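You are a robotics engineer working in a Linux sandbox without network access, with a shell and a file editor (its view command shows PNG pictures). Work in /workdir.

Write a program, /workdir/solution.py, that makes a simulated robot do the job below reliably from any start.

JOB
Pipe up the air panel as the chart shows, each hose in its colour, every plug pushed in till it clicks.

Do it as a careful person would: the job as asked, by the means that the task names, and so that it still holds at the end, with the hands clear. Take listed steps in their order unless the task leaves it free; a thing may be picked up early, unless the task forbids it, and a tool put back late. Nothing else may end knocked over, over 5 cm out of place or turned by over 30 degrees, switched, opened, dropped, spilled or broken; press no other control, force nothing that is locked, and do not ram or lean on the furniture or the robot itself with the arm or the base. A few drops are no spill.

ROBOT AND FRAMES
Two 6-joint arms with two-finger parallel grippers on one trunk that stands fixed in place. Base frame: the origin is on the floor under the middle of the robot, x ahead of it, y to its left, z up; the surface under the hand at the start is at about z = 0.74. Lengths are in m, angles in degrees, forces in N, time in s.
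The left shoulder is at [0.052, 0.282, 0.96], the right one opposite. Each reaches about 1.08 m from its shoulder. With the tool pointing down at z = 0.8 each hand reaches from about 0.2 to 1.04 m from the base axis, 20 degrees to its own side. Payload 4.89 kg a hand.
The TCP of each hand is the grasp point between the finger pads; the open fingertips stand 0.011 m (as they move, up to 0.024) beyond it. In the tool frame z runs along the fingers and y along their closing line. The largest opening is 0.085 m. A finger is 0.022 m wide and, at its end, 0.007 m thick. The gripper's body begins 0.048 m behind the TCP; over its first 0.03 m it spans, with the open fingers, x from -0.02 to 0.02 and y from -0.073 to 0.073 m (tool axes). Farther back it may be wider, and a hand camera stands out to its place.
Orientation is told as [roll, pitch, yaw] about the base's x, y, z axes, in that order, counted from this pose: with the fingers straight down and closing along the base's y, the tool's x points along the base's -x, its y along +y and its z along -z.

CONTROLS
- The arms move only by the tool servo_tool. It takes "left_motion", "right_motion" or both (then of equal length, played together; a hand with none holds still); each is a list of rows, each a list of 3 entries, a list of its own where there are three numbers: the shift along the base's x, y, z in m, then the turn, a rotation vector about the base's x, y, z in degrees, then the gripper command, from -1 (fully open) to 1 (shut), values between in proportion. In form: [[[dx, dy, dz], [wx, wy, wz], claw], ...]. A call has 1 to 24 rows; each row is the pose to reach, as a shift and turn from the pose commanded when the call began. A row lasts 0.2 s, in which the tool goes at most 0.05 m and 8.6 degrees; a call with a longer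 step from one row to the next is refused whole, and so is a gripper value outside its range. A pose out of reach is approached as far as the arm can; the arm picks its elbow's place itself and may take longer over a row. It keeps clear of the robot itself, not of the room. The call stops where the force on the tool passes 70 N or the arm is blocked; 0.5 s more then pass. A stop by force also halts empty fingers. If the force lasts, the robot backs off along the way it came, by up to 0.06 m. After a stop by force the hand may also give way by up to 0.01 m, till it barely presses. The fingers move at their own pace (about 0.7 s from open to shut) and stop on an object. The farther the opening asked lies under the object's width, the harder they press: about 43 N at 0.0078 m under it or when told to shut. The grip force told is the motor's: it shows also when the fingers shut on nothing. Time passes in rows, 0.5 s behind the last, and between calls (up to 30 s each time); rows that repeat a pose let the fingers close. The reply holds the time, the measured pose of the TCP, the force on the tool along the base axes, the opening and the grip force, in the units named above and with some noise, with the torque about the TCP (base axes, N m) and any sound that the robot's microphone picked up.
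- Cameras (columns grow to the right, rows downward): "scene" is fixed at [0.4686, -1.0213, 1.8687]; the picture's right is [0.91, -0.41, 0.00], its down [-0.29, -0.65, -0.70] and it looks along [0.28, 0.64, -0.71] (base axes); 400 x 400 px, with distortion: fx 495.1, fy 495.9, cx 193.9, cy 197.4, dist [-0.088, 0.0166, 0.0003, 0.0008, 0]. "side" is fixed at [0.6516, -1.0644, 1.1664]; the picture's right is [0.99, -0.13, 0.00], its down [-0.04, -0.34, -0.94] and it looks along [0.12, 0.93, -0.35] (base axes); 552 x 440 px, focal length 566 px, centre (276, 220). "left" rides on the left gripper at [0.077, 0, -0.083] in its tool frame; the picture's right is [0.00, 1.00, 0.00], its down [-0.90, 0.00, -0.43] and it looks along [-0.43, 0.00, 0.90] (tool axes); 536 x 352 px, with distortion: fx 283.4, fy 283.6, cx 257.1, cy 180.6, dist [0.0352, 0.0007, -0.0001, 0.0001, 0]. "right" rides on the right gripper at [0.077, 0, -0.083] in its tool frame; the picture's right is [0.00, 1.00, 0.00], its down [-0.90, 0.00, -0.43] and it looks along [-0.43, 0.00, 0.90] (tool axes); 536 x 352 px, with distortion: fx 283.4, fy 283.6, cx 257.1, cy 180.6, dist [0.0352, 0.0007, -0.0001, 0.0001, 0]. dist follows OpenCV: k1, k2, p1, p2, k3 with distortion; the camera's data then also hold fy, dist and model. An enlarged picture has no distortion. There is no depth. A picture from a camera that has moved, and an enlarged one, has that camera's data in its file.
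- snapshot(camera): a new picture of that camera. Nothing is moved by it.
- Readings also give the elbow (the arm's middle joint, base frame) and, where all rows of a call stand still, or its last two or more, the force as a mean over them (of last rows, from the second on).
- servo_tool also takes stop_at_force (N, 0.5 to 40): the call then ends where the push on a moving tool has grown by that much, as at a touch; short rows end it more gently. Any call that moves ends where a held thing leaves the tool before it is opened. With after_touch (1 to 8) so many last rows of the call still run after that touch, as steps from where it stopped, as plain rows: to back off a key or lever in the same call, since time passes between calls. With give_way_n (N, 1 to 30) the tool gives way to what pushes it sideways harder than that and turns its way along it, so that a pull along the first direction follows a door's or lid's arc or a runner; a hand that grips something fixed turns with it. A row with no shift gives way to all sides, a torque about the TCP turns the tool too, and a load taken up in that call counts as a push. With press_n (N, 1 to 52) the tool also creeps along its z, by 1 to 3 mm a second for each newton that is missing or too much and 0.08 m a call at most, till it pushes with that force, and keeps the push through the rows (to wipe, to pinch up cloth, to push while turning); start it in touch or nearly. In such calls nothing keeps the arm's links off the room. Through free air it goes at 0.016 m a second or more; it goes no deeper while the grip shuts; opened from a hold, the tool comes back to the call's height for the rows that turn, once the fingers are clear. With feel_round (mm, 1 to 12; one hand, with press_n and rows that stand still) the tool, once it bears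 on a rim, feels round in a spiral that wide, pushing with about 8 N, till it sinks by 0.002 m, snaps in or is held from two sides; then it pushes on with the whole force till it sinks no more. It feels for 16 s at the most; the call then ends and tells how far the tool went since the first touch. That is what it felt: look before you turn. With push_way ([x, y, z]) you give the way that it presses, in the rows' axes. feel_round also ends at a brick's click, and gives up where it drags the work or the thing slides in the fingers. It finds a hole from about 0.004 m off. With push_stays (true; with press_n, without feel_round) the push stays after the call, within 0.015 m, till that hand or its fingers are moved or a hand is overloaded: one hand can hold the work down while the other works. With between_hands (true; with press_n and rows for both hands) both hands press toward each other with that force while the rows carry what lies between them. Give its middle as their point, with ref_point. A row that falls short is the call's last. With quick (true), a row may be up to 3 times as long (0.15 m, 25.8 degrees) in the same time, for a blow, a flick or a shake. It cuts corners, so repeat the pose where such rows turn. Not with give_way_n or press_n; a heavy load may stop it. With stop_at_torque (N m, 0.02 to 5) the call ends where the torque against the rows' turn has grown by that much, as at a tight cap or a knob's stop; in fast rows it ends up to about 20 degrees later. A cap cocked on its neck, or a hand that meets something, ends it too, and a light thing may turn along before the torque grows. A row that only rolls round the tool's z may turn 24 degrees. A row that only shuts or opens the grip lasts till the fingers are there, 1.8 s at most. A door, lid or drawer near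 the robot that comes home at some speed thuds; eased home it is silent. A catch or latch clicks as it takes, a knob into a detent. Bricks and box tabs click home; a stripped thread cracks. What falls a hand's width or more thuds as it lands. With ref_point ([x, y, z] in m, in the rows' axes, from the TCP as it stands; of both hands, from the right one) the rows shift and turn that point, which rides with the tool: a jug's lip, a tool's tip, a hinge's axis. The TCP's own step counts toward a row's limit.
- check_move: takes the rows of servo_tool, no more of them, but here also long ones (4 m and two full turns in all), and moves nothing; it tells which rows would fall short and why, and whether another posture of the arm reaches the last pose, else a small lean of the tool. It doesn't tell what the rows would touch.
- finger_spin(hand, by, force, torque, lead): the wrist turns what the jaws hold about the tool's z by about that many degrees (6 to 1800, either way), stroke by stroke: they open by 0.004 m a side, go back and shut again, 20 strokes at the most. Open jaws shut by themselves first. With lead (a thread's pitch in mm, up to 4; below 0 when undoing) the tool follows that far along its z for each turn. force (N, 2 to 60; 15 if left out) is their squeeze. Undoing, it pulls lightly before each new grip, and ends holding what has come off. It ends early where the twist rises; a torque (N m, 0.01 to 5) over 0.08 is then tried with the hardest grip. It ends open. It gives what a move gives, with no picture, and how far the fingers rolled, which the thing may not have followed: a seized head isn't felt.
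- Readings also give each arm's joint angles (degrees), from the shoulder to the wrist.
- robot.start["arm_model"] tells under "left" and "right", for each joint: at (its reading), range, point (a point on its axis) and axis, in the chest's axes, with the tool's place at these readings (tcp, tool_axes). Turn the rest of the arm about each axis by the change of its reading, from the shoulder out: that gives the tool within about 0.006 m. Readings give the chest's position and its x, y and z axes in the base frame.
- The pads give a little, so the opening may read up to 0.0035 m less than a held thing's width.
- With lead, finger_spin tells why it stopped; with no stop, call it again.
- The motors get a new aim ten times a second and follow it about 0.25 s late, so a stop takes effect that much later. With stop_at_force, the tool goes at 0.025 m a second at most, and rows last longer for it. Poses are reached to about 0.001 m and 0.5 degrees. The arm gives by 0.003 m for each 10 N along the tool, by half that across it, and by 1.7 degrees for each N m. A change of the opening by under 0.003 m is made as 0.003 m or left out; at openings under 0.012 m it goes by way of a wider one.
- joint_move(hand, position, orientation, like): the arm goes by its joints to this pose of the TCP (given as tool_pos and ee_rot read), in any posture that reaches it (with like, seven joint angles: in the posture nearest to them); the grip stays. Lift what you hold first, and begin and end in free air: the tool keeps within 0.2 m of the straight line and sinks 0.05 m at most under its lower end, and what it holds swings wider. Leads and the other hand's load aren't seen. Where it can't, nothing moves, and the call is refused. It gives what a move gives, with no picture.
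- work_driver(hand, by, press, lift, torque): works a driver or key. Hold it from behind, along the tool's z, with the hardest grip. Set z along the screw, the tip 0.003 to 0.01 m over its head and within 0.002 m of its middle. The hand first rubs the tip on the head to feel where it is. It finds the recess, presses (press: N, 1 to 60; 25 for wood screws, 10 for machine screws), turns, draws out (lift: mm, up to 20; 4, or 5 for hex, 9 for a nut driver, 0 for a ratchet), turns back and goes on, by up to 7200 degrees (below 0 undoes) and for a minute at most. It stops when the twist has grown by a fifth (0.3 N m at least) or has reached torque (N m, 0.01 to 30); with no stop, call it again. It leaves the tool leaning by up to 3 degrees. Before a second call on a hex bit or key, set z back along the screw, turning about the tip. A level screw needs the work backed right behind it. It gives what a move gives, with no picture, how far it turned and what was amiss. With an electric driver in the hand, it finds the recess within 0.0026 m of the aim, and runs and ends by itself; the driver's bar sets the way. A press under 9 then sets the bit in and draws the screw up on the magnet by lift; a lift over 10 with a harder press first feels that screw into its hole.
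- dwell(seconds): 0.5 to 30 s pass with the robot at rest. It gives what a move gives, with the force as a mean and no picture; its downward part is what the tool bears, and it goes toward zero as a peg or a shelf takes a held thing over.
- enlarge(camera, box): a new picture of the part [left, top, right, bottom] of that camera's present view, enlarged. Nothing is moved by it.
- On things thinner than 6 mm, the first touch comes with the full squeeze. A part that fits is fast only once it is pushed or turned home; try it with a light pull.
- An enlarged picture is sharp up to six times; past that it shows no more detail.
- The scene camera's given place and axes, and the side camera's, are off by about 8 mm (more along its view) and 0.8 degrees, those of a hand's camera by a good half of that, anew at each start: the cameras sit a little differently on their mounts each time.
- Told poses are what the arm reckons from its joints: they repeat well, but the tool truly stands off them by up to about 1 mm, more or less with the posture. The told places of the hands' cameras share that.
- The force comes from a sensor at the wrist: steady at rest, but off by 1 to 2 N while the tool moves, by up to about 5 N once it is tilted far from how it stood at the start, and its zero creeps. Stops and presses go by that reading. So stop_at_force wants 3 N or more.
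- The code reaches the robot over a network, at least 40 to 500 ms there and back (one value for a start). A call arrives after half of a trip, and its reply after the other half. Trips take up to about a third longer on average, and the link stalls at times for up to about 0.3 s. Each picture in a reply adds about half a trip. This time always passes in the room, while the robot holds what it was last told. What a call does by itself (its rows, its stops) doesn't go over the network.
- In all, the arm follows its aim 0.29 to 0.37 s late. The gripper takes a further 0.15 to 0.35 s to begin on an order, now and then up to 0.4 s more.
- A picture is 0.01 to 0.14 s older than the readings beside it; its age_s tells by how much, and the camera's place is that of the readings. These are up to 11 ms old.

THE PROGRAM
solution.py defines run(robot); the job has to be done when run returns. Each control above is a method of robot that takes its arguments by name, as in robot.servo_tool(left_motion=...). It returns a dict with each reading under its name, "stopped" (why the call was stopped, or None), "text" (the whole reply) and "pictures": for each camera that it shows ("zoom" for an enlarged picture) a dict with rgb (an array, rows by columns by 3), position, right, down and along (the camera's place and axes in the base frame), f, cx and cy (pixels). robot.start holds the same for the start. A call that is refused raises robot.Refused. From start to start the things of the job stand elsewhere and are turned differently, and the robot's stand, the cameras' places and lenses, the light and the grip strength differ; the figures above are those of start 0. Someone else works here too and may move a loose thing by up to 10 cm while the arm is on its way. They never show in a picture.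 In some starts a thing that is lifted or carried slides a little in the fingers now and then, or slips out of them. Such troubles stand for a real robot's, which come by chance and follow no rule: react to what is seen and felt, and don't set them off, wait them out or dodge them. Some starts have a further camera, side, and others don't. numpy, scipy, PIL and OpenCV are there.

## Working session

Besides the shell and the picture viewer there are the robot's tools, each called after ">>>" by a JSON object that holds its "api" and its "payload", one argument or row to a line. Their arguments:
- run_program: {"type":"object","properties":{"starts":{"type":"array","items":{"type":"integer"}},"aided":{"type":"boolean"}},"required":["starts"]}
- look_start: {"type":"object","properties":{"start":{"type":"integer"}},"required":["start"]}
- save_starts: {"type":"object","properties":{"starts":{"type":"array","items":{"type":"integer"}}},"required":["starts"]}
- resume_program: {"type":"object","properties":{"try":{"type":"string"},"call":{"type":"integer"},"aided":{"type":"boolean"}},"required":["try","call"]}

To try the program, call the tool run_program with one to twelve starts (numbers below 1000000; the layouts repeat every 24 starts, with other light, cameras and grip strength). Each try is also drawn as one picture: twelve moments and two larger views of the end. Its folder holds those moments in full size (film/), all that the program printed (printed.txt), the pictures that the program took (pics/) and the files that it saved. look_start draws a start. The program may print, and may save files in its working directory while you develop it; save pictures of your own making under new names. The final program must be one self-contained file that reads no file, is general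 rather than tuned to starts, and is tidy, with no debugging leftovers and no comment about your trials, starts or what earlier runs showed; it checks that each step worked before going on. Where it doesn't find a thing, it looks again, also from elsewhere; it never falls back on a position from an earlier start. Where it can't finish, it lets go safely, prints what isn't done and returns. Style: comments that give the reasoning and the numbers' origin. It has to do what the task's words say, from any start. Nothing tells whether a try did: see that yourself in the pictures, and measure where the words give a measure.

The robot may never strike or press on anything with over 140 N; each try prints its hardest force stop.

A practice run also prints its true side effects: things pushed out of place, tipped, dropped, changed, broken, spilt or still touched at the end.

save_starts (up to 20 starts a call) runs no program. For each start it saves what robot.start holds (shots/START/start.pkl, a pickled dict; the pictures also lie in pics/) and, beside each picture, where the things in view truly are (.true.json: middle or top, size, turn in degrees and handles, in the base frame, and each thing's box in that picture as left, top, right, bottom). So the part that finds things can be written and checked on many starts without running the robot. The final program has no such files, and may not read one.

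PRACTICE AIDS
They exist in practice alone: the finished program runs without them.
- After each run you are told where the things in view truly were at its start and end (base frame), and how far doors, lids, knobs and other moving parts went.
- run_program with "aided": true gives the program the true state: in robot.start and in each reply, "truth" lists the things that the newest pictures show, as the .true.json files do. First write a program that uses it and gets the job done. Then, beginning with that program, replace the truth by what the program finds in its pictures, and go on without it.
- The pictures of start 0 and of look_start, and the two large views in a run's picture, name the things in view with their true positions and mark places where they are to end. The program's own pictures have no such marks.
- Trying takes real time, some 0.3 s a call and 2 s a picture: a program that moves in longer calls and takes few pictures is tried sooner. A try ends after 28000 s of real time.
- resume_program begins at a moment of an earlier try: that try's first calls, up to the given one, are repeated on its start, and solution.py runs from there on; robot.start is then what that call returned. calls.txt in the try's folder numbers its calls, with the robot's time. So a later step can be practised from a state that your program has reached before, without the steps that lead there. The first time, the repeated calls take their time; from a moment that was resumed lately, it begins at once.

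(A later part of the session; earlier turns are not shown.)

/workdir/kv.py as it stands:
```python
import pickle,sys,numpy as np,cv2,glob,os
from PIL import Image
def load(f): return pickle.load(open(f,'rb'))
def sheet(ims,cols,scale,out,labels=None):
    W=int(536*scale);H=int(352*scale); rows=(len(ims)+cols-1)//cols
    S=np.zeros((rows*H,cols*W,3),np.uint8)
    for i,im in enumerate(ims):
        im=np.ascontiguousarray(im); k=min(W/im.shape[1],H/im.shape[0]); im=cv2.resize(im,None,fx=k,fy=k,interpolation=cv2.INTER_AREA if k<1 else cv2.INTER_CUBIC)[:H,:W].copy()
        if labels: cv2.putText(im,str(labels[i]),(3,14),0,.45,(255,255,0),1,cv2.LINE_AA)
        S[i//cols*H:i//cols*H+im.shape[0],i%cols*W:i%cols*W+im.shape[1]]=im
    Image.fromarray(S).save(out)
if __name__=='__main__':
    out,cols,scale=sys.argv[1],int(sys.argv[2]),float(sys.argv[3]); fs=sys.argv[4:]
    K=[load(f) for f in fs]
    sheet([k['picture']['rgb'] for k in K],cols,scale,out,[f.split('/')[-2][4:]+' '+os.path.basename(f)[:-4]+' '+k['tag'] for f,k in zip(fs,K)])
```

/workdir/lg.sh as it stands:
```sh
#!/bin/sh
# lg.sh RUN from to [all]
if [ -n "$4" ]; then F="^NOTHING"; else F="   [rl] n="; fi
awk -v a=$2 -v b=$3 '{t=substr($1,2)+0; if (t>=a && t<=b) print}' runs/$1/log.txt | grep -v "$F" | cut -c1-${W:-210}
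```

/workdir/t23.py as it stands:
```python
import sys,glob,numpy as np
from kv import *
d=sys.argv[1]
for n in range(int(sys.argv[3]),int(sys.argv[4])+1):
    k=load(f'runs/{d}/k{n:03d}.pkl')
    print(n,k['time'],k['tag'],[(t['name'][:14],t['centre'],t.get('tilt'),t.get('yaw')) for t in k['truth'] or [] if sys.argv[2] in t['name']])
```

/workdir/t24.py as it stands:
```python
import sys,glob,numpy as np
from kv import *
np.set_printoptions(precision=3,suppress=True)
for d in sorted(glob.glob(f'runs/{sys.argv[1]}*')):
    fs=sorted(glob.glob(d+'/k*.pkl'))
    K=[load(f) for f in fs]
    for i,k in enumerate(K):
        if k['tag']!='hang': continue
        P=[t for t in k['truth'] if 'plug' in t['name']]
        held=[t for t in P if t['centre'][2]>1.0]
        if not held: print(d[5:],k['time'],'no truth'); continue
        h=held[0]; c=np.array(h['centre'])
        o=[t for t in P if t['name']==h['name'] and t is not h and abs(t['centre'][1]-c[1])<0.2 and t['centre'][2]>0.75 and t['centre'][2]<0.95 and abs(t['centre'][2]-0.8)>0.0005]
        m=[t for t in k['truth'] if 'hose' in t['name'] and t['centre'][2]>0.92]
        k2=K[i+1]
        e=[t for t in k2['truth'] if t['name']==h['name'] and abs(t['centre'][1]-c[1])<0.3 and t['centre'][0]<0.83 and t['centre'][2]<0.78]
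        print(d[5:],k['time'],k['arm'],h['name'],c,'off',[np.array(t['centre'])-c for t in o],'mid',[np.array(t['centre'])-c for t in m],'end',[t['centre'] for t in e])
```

```bash
cd /workdir && W=170 ./lg.sh 019_start20 195 250 all | grep -v "scan\|option" | sed -E 's/F=\[[^]]*\]//' | head -40; python3 t23.py 019_start20 green 30 37 | cut -c1-40,190-; python3 t24.py 019 | awk '{print $1,$2,$3,$4,$(NF-2),$(NF-1),$NF}' | grep -v truth | sort -k5,5 | head -70 | tr '\n' ';' | sed 's/019_start//g; s/\[//g; s/\]//g'
```

```text
[195.1]    r n=1  p=[0.9773, -0.1437, 0.7804] q=[-2, 76, 34, 119, 46, 103]  w=0.0319  
[196.6]    r n=1 {'stop_at_force': 5} p=[0.9773, -0.1436, 0.7641] q=[-2, 77, 33, 120, 46, 103]  w=0.0319  
[196.6] down [-0.0003  0.0006 -0.0003]
[198.1]    r n=1  p=[0.9774, -0.1439, 0.765] q=[-2, 77, 33, 119, 46, 103]  w=0.0151  
[199.2]    r n=1  p=[0.9773, -0.1439, 0.784] q=[-2, 76, 33, 118, 46, 103]  w=0.0151  
[199.2]    pic k031 held
[199.2] measure 0.76 [ 2.1572  0.2941 -0.75  ] [-4.25    0.4782 -2.8276] w 0.0151 behind 0.39
[199.2] hold slant 45 covered 12 past -2.3
[199.2] approach (-1, 'A') [0.0094 0.0137 0.0003 0.0135 0.0151]
[206.1]    r n=13  p=[0.8437, -0.1844, 1.1094] q=[7, 53, 17, 70, 90, 109]  w=0.0151  
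[209.9]    r n=15  p=[0.8065, -0.4852, 1.1155] q=[-15, 36, 46, 82, 90, 13]  w=0.0151  
[213.8]    r n=15  p=[0.7355, -0.5808, 1.0447] q=[-32, 15, 109, 164, 68, -24]  w=0.0151  
[213.8]    pic k032 hang
[219.0]    r n=20  p=[0.696, -0.2008, 0.8503] q=[10, 36, 117, 198, 97, 7]  w=0.0151  
[220.1]    r n=1  p=[0.6957, -0.1991, 0.8418] q=[10, 37, 117, 199, 98, 8]  w=0.0151  
[220.1]    pic k033 port (-1, 'A')
[220.1] measure 0.9 [ 1.7943 -1.2384 -0.2081] [-0.4828  0.7207 -1.484 ] w 0.0151 behind 0.24
[220.1] hold slant 46 covered 11 past -4.0
[220.1]    pic k034 port (-1, 'A')
[220.1] ring [-0.8094  0.1879 -0.0622] 0.69
[225.7]    r n=1  p=[0.695, -0.1988, 0.8407] q=[10, 38, 118, 201, 98, 8]  w=0.0151  
[227.2]    r n=1 {'stop_at_force': 7} p=[0.6953, -0.1987, 0.8284] q=[11, 40, 117, 203, 98, 8]  w=0.0151  
[227.2] probe 0.005085028730733354 [-0.3526 -0.1676 -5.085 ] [-0.3 -0.9  5.4]
[228.6]    r n=1 {'stop_at_force': 22} p=[0.696, -0.1991, 0.8211] q=[11, 41, 117, 205, 98, 8]  w=0.0151 snap 
[228.6] push 22 -0.012320829370781224 snap 0.0151 21.4
[230.8]    r n=1  p=[0.696, -0.1992, 0.8211] q=[10, 41, 117, 205, 98, 8]  w=0.0261  
[232.3]    r n=3  p=[0.6526, -0.1985, 0.8747] q=[12, 31, 124, 200, 98, 8]  w=0.0255  
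[232.3]    pic k035 seat (-1, 'A')
[232.3] lift (-1, 'A') None 0.2
[242.8]    r n=10  p=[0.7924, -0.3473, 1.0246] q=[-5, 40, 50, 81, 91, -4]  w=0.0847  
[242.8]    pic k036 end green
[247.3]    r n=3  p=[0.8571, -0.2518, 1.0296] q=[2, 47, 39, 87, 90, 3]  w=0.0847  
[247.3]    pic k037 end green
[250.0]    r n=4  p=[0.8312, -0.1043, 1.0288] q=[13, 52, 31, 83, 90, 13]  w=0.0847  
[250.0]    pic k038 end green
30 187.9 close green [('green air hose', hose', [1.004, -0.291, 0.743], None, None), ('green plug', [0.979, -0.125, 0.746], 90, -160.0), ('green plug', [1.029, -0.457, 0.746], 90, -161.0)]
31 199.2 held [('green air hose', [0.952 [0.994, -0.288, 0.749], None, None), ('green plug', [0.981, -0.122, 0.766], 90, -10.0), ('green plug', [1.029, -0.451, 0.746], 90, -173.0)]
32 213.8 hang [('green air hose', [0.952 [0.791, -0.567, 0.957], None, None), ('green plug', [0.754, -0.582, 1.023], 2, 2.0), ('green plug', [0.795, -0.554, 0.793], 5, 21.0)]
33 220.1 port (-1, 'A') [('green air hosair hose', [0.694, -0.281, 0.802], None, None), ('green plug', [0.715, -0.2, 0.82], 2, 2.0), ('green plug', [0.603, -0.394, 0.729], 60, -55.0)]
34 220.1 port (-1, 'A') [('green air hosair hose', [0.694, -0.281, 0.802], None, None), ('green plug', [0.715, -0.2, 0.82], 2, 2.0), ('green plug', [0.603, -0.394, 0.729], 60, -55.0)]
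35 232.3 seat (-1, 'A') [('green air hosair hose', [0.697, -0.281, 0.792], None, None), ('green plug', [0.715, -0.2, 0.8], 1, 2.0), ('green plug', [0.603, -0.394, 0.729], 59, -55.0)]
36 242.8 end green [('green air hose', [ose', [0.697, -0.281, 0.792], None, None), ('green plug', [0.715, -0.2, 0.8], 1, 2.0), ('green plug', [0.603, -0.394, 0.729], 59, -55.0)]
37 247.3 end green [('green air hose', [ose', [0.697, -0.281, 0.792], None, None), ('green plug', [0.715, -0.2, 0.8], 1, 2.0), ('green plug', [0.603, -0.394, 0.729], 59, -55.0)]
20 213.8 right green 0.603, -0.394, 0.729;16 680.5 left orange 0.724, 0.309, 0.746;26 678.0 left orange 0.726, 0.354, 0.747;19 59.7 right blue 0.728, -0.482, 0.747;15 618.1 left orange 0.735, 0.308, 0.746;26 192.2 right green 0.735, -0.416, 0.747;15 170.3 right green 0.737, -0.465, 0.747;16 173.9 right green 0.737, -0.466, 0.747;19 669.1 left orange 0.738, 0.245, 0.746;20 1538.9 left orange 0.739, 0.391, 0.746;16 52.5 right blue 0.74, -0.429, 0.747;17 542.7 left green 0.741, 0.263, 0.747;17 649.6 left orange 0.742, 0.309, 0.746;19 549.5 left green 0.742, 0.215, 0.747;19 213.4 right green 0.743, -0.516, 0.747;24 468.4 left blue 0.743, 0.229, 0.747;24 186.7 right green 0.744, -0.465, 0.747;15 412.7 left blue 0.745, 0.229, 0.747;15 516.5 left green 0.745, 0.263, 0.747;17 58.7 right blue 0.747, -0.429, 0.747;24 59.0 right blue 0.747, -0.429, 0.747;26 557.5 left green 0.747, 0.311, 0.747;16 442.8 left blue 0.748, 0.229, 0.747;19 445.2 left blue 0.748, 0.179, 0.747;16 575.2 left green 0.749, 0.258, 0.747;24 580.5 left green 0.749, 0.267, 0.747;15 57.6 right blue 0.75, -0.429, 0.748;26 437.4 left blue 0.75, 0.279, 0.747;24 693.2 left orange 0.751, 0.31, 0.747;17 165.6 right green 0.752, -0.462, 0.747;26 54.9 right blue 0.753, -0.379, 0.747;21 532.5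 left green 0.764, 0.218, 0.747;22 613.9 left green 0.777, 0.317, 0.747;27 671.5 left orange 0.777, 0.325, 0.746;20 102.8 right blue 0.782, -0.379, 0.747;17 429.1 left blue 0.784, 0.226, 0.751;23 435.6 left blue 0.787, 0.279, 0.747;23 649.8 left orange 0.787, 0.355, 0.746;27 186.9 right green 0.788, -0.457, 0.747;21 167.6 right green 0.789, -0.516, 0.747;22 500.9 left blue 0.789, 0.279, 0.747;20 1368.7 left green 0.79, 0.317, 0.747;23 162.2 right green 0.791, -0.414, 0.747;23 55.3 right blue 0.792, -0.379, 0.747;22 57.6 right blue 0.793, -0.379, 0.747;27 425.7 left blue 0.794, 0.229, 0.747;18 66.1 right blue 0.795, -0.479, 0.747;18 260.9 right green 0.796, -0.518, 0.746;18 525.5 left blue 0.798, 0.179, 0.747;27 51.4 right blue 0.798, -0.429, 0.747;27 565.0 left green 0.798, 0.262, 0.747;21 418.4 left blue 0.799, 0.179, 0.747;18 710.1 left green 0.8, 0.219, 0.748;22 212.9 right green 0.802, -0.415, 0.747;23 548.0 left green 0.802, 0.312, 0.747;21 59.5 right blue 0.807, -0.479, 0.748;22 793.8 left orange 0.807, 0.352, 0.748;18 883.7 left orange 0.812, 0.245, 0.747;
```

```bash
cd /workdir && wc -l src/*.py && cat build.sh && cat src/p1*.py
```

```text
    25 src/dbg.py
    20 src/e.py
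    40 src/e1.py
   284 src/p1.py
   578 src/p2.py
   120 src/p3.py
   191 src/p4.py
   769 src/p5.py
    29 src/res.py
  2056 total
#!/bin/sh
# ./build.sh [extra part]  -> solution.py with logging;  ./build.sh final -> stripped
cd /workdir/src
P=$(ls p[0-9].py)
if [ "$1" = final ]; then cat $P | grep -v '#DBG' > ../solution.py; else cat $P dbg.py $1 > ../solution.py; fi
"""Pipe up the air panel as its chart shows.

Each arm serves the half of the panel on its own side. A plug is taken from the bench with the
hand slanted along it, so that a quarter turn stands it stem down with the hose clear of the
palm. While the first plug of a hose goes to its port, the other end is trailed out beside the
panel, where it can be taken in the same way. Everything is found with the hand cameras, which
are first calibrated on the panel's own ports.

Lengths are in m, angles in degrees, forces in N, all in the base frame unless said otherwise.
"""
import itertools
from contextlib import suppress

import cv2
import numpy as np
from scipy.optimize import least_squares
from scipy.spatial.transform import Rotation
import pickle  #DBG

# ---------------------------------------------------------------------------------------------
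# The parts, as measured from enlarged pictures
# ---------------------------------------------------------------------------------------------

BENCH_Z = 0.74      # given with the job; only a first guess, the ports give the true height
PORT_H = 0.054      # top of a port's blue ring over the bench
RING_R = 0.0085
RING_H = 0.003
PLATE_H = 0.006

# Panel frame: origin on the bench midway between the two AIR ports, u away from the robot,
# v to its left. Side +1 is the pusher half (left), -1 the gate half (right).
PORTS = {(side, name): (u, side * v) for side in (1, -1) for name, u, v in (
    ("AIR", 0, 0.023), ("P", 0, 0.107), ("A", 0, 0.150), ("B", 0, 0.193),
    ("OUT", 0.105, 0.085), ("IN", 0.105, 0.220 if side > 0 else 0.180))}
PLATE = (-0.055, 0.155, -0.31, 0.31)
# What stands on the plate, as boxes: u from, u to, v from, v to, height over the bench.
BRIGHT_FIXTURES = [
    (0.100, 0.141, -0.008, 0.008, 0.032),       # brass inlet
    (0.079, 0.131, 0.260, 0.272, 0.040),        # yellow plates on the cylinders' rods
    (0.079, 0.131, -0.232, -0.220, 0.040),
]
FIXTURES = BRIGHT_FIXTURES + [
    (-0.020, 0.020, -0.042, 0.042, 0.036),      # AIR block
    (0.020, 0.100, -0.022, 0.022, 0.046),       # regulator
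    (0.052, 0.088, -0.018, 0.018, 0.058),       # its gauge
    (-0.015, 0.015, 0.090, 0.258, 0.042),       # valves with their coils and buttons
    (-0.015, 0.015, -0.258, -0.090, 0.042),
    (0.087, 0.123, 0.070, 0.262, 0.036),        # cylinders with their rods
    (0.087, 0.123, -0.222, -0.070, 0.036),
]

# A plug is a hexagonal body with a steel stem in front and a ferrule for the hose behind.
# Its "centre" is the body's, its "axis" points to the stem's tip.
BODY_HALF = 0.012
BODY_R = 0.0075     # to a corner
BODY_FLAT = 0.0065  # to a flat
CHAMFER = 0.001      # round its back end
TIP = 0.024         # centre to the stem's tip
TAIL = 0.022        # centre to where the hose leaves the ferrule
# The turned parts, as radius against place along the axis.
STEM = [(0.0140, 0.00285), (0.0185, 0.00285), (0.0229, 0.00285), (TIP, 0.0018)]
FERRULE = [(-0.0130, 0.0047), (-0.0188, 0.0042), (-TAIL, 0.0027)]
HOSE_LEN = 0.285
HOSE_R = 0.002

# Hue ranges of the three plastics. The ports' rings are a paler blue within the same range.
HUES = {"blue": (198, 248), "green": (118, 184), "orange": (8, 38)}

UP = np.array([0.0, 0.0, 1.0])


class Setback(Exception):
    """A step did not work out; the state has to be looked at again before going on."""


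# ---------------------------------------------------------------------------------------------
# Geometry
# ---------------------------------------------------------------------------------------------

def unit(v):
    v = np.asarray(v, float)
    return v / np.maximum(np.linalg.norm(v, axis=-1, keepdims=True), 1e-12)


def dist(a, b):
    return np.linalg.norm(np.asarray(a) - np.asarray(b), axis=-1)


def turn(axis, angle):
    return Rotation.from_rotvec(unit(axis) * np.radians(angle)).as_matrix()


def turn_between(start, end):
    """Rotation vector, in degrees, that takes orientation start to end."""
    return Rotation.from_matrix(end @ start.T).as_rotvec(degrees=True)


def angle_between(a, b):
    return np.degrees(np.arccos(np.clip(unit(a) @ unit(b), -1, 1)))


def level(azimuth):
    """The level unit vector at this angle from the base's x."""
    return np.array([np.cos(np.radians(azimuth)), np.sin(np.radians(azimuth)), 0.0])


def azimuth_of(v):
    return np.degrees(np.arctan2(v[1], v[0]))


def frame(z, x):
    """Orientation with this z axis and its x axis as near to x as can be."""
    z = unit(z)
    x = unit(x - z * (x @ z))
    return np.stack([x, np.cross(z, x), z], 1)


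def slanted(azimuth, tilt):
    """Tool leaning by tilt from straight down toward azimuth, its closing line level.

    With a positive tilt the camera hangs under the hand, with a negative one it rides on top.
    """
    c, s = np.cos(np.radians(tilt)), np.sin(np.radians(tilt))
    return frame(level(azimuth) * s - UP * c, -level(azimuth) * c - UP * s)


def blend(start, end, t):
    """The pose at fraction t of the straight way between two poses (position, orientation)."""
    part = Rotation.from_rotvec(turn_between(start[1], end[1]) * t, degrees=True).as_matrix()
    return start[0] + (end[0] - start[0]) * t, part @ start[1]


class Linkage:
    """Kinematics of one arm, sized from the robot's own arm model.

    The left arm mirrors the right one, so both are worked out as a right arm. The wrist is kept
    in the posture that it starts in, which is the one that reaches farthest.
    """

    def __init__(self, start, name):
        model = start["arm_model"][name]
        used = [0, 1, 3, 4, 5, 6]   # the model's third joint is a dummy
        self.mirror = np.diag([1.0, -1.0 if name == "left" else 1.0, 1.0])
        point = np.array(model["point"])[used] @ self.mirror
        axis = np.array(model["axis"])[used] @ self.mirror
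        across = axis[1] * np.sign(axis[1, 1])

        def span(a, b):
            return np.linalg.norm((b - a) - across * ((b - a) @ across))

        self.base = point[0] + np.array(start["chest position"]) @ self.mirror
        self.upper, self.fore = span(point[0], point[2]), span(point[2], point[3])
        self.offset = (point[4] - point[0]) @ across
        self.knuckle = abs((point[5] - point[4]) @ axis[4])
        self.hand = abs((np.array(model["tcp"]) @ self.mirror - point[4]) @ axis[5])
        self.low, self.high = np.array(model["range"])[used].T
        self.foot = self.base @ self.mirror

    def forward(self, joints):
        """For rows of joint angles: TCPs, orientations, and points along forearm and wrist."""
        q = np.radians(np.atleast_2d(joints)).T[:, :, None]
        out = np.cos(q[0]) * [1, 0, 0] + np.sin(q[0]) * [0, 1, 0]
        side = np.cross(UP, out)
        elbow = self.base + self.upper * (np.sin(q[1]) * out + np.cos(q[1]) * UP)
        wrist = elbow + self.fore * (np.sin(q[1] + q[2]) * out + np.cos(q[1] + q[2]) * UP)
        dip = q[1] + q[2] - q[3]
        link = np.cos(dip) * out - np.sin(dip) * UP
        z = side * np.cos(q[4]) - (np.sin(dip) * out + np.cos(dip) * UP) * np.sin(q[4])
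        x = -link * np.cos(q[5]) - np.cross(z, link) * np.sin(q[5])
        bend = wrist + self.offset * side
        tcp = bend + self.knuckle * link + self.hand * z
        limb = [elbow + (wrist - elbow) * t for t in (0.4, 0.6, 0.8)]
        limb += [wrist - 0.02 * side, (wrist + bend) / 2, bend - 0.02 * link, bend + 0.04 * link]
        axes = np.stack([x, np.cross(z, x), z], 2)
        return tcp @ self.mirror, self.mirror @ axes @ self.mirror, np.stack(limb, 1) @ self.mirror

    def inverse(self, pose, spare=0.0):
        """Joint angles for a pose, or None. spare keeps that many degrees more off the limits."""
        p, axes = self.mirror @ pose[0], self.mirror @ pose[1] @ self.mirror
        x, z = axes[:, 0], axes[:, 2]
        w = p - self.hand * z - self.base
        radius = np.hypot(w[0], w[1])
        if radius < 2 * self.offset:
            return None
        swing = np.arctan2(w[1], w[0]) - np.arcsin(self.offset / radius)
        out = np.array([np.cos(swing), np.sin(swing), 0.0])
        side = np.array([-out[1], out[0], 0.0])
        if abs(z @ side) > 0.95:    # near where two wrist axes line up and the joints race
            return None
        dip = np.arctan2(-z @ out, -z[2])
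        link = np.cos(dip) * out - np.sin(dip) * UP
        w = w - self.knuckle * link
        ahead, high = w @ out, w[2]
        cos = (ahead**2 + high**2 - self.upper**2 - self.fore**2) / (2 * self.upper * self.fore)
        if abs(cos) > 1:
            return None
        elbow = np.arccos(cos)
        lift = np.arctan2(ahead, high) - np.arctan2(self.fore * np.sin(elbow),
                                                    self.upper + self.fore * cos)
        q = np.degrees([swing, lift, elbow, lift + elbow - dip, np.arccos(z @ side),
                        np.arctan2(-x @ np.cross(z, link), -x @ link)])
        # A nearly straight elbow leaves no reach for corrections, so it gets the widest berth.
        margin = np.array([2, 2, 6, 2, 2, 2]) + spare * np.array([1, 1, 2, 1, 1, 1])
        return q if np.all(q > self.low + margin) and np.all(q < self.high - 2 - spare) else None


class View:
    """A picture with its camera. fix is the mount's error: shift and turn in camera axes."""

    def __init__(self, picture, fix=None):
        self.picture = picture
        self.rgb = np.asarray(picture["rgb"])
        self.position = np.array(picture["position"], float)
        self.axes = frame(unit(picture["along"]), np.array(picture["right"], float))
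        if fix is not None:
            self.position = self.position + self.axes @ fix[:3]
            self.axes = self.axes @ Rotation.from_rotvec(fix[3:]).as_matrix()
        self.focal = np.array([picture["f"], picture.get("fy", picture["f"])], float)
        # The camera's data count from the picture's corner, array indices from a pixel's middle.
        self.centre = np.array([picture["cx"], picture["cy"]], float) - 0.5
        self.lens = np.array(picture.get("dist", np.zeros(5)), float)
        self.size = np.array(self.rgb.shape[1::-1])
        self.tints = {}
        self.hidden = {colour: False for colour in HUES}

    def distort(self, xy):
        k1, k2, p1, p2, k3 = self.lens
        x, y = xy[..., 0], xy[..., 1]
        r = np.minimum(x * x + y * y, 2.0)  # the lens model only holds within the picture
        gain = 1 + r * (k1 + r * (k2 + r * k3))
        return np.stack([x * gain + 2 * p1 * x * y + p2 * (r + 2 * x * x),
                         y * gain + p1 * (r + 2 * y * y) + 2 * p2 * x * y], -1)

    def project(self, points):
        local = (np.asarray(points) - self.position) @ self.axes
        xy = local[..., :2] / np.maximum(local[..., 2:], 1e-3)
        return self.centre + self.focal * self.distort(xy)

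    def ray(self, pixels):
        seen = (np.asarray(pixels, float) - self.centre) / self.focal
        xy = seen
        for _ in range(8):
            xy = xy + seen - self.distort(xy)
        return unit(xy @ self.axes[:, :2].T + self.axes[:, 2])

    def at_height(self, pixels, z):
        """Where the pixels' rays meet the level z; far away for rays that do not point down."""
        ray = self.ray(pixels)
        return self.position + ray * ((z - self.position[2]) / np.minimum(ray[..., 2:], -0.02))

    def scale(self, points):
        """Pixels per metre at these points."""
        return self.focal[0] / np.maximum((np.asarray(points) - self.position) @ self.axes[:, 2], 1e-3)

    def shows(self, points, border=2):
        pixels = self.project(points)
        return np.all((pixels > border) & (pixels < self.size - 1 - border), axis=-1)

    def tint(self, colour, allow_glare=True):
        """Per pixel, how strongly it has this colour: 0 for grey or another hue, about 0.7 for
        the plastic, in sun or shade alike."""
        if (colour, allow_glare) not in self.tints:
            rgb = cv2.GaussianBlur(self.rgb.astype(np.float32), (0, 0), 0.7)
            hue = cv2.cvtColor(rgb, cv2.COLOR_RGB2HSV)[..., 0]
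            top = rgb.max(2)
            # Near the top of the camera's range a colour pales to about half, and its hue
            # drifts by some 10 degrees.
            glare = np.clip((top - 200) / 45, 0, 1) * allow_glare
            low, high = HUES[colour]
            gate = np.clip((np.minimum(hue - low, high - hue) + 11 * glare) / 6 + 0.5, 0, 1)
            purity = (top - rgb.min(2)) / (top + 18)    # 18 mutes dark grain
            self.tints[colour, allow_glare] = gate * np.minimum(purity * (1 + 0.7 * glare), 0.8)
        return self.tints[colour, allow_glare]

    def blueness(self):
        return cv2.GaussianBlur(self.rgb[..., 2].astype(np.float32) - self.rgb[..., 0], (0, 0), 0.7)

    def loose(self, colour):
        """The tint, less the parts that are marked as showing something else of that colour."""
        return self.tint(colour) * ~np.asarray(self.hidden[colour])

    def mask(self, colour):
        # Grey things under a colour cast stay below 0.25, plastic in glare above 0.4.
        return (self.loose(colour) > 0.34).astype(np.uint8)
```

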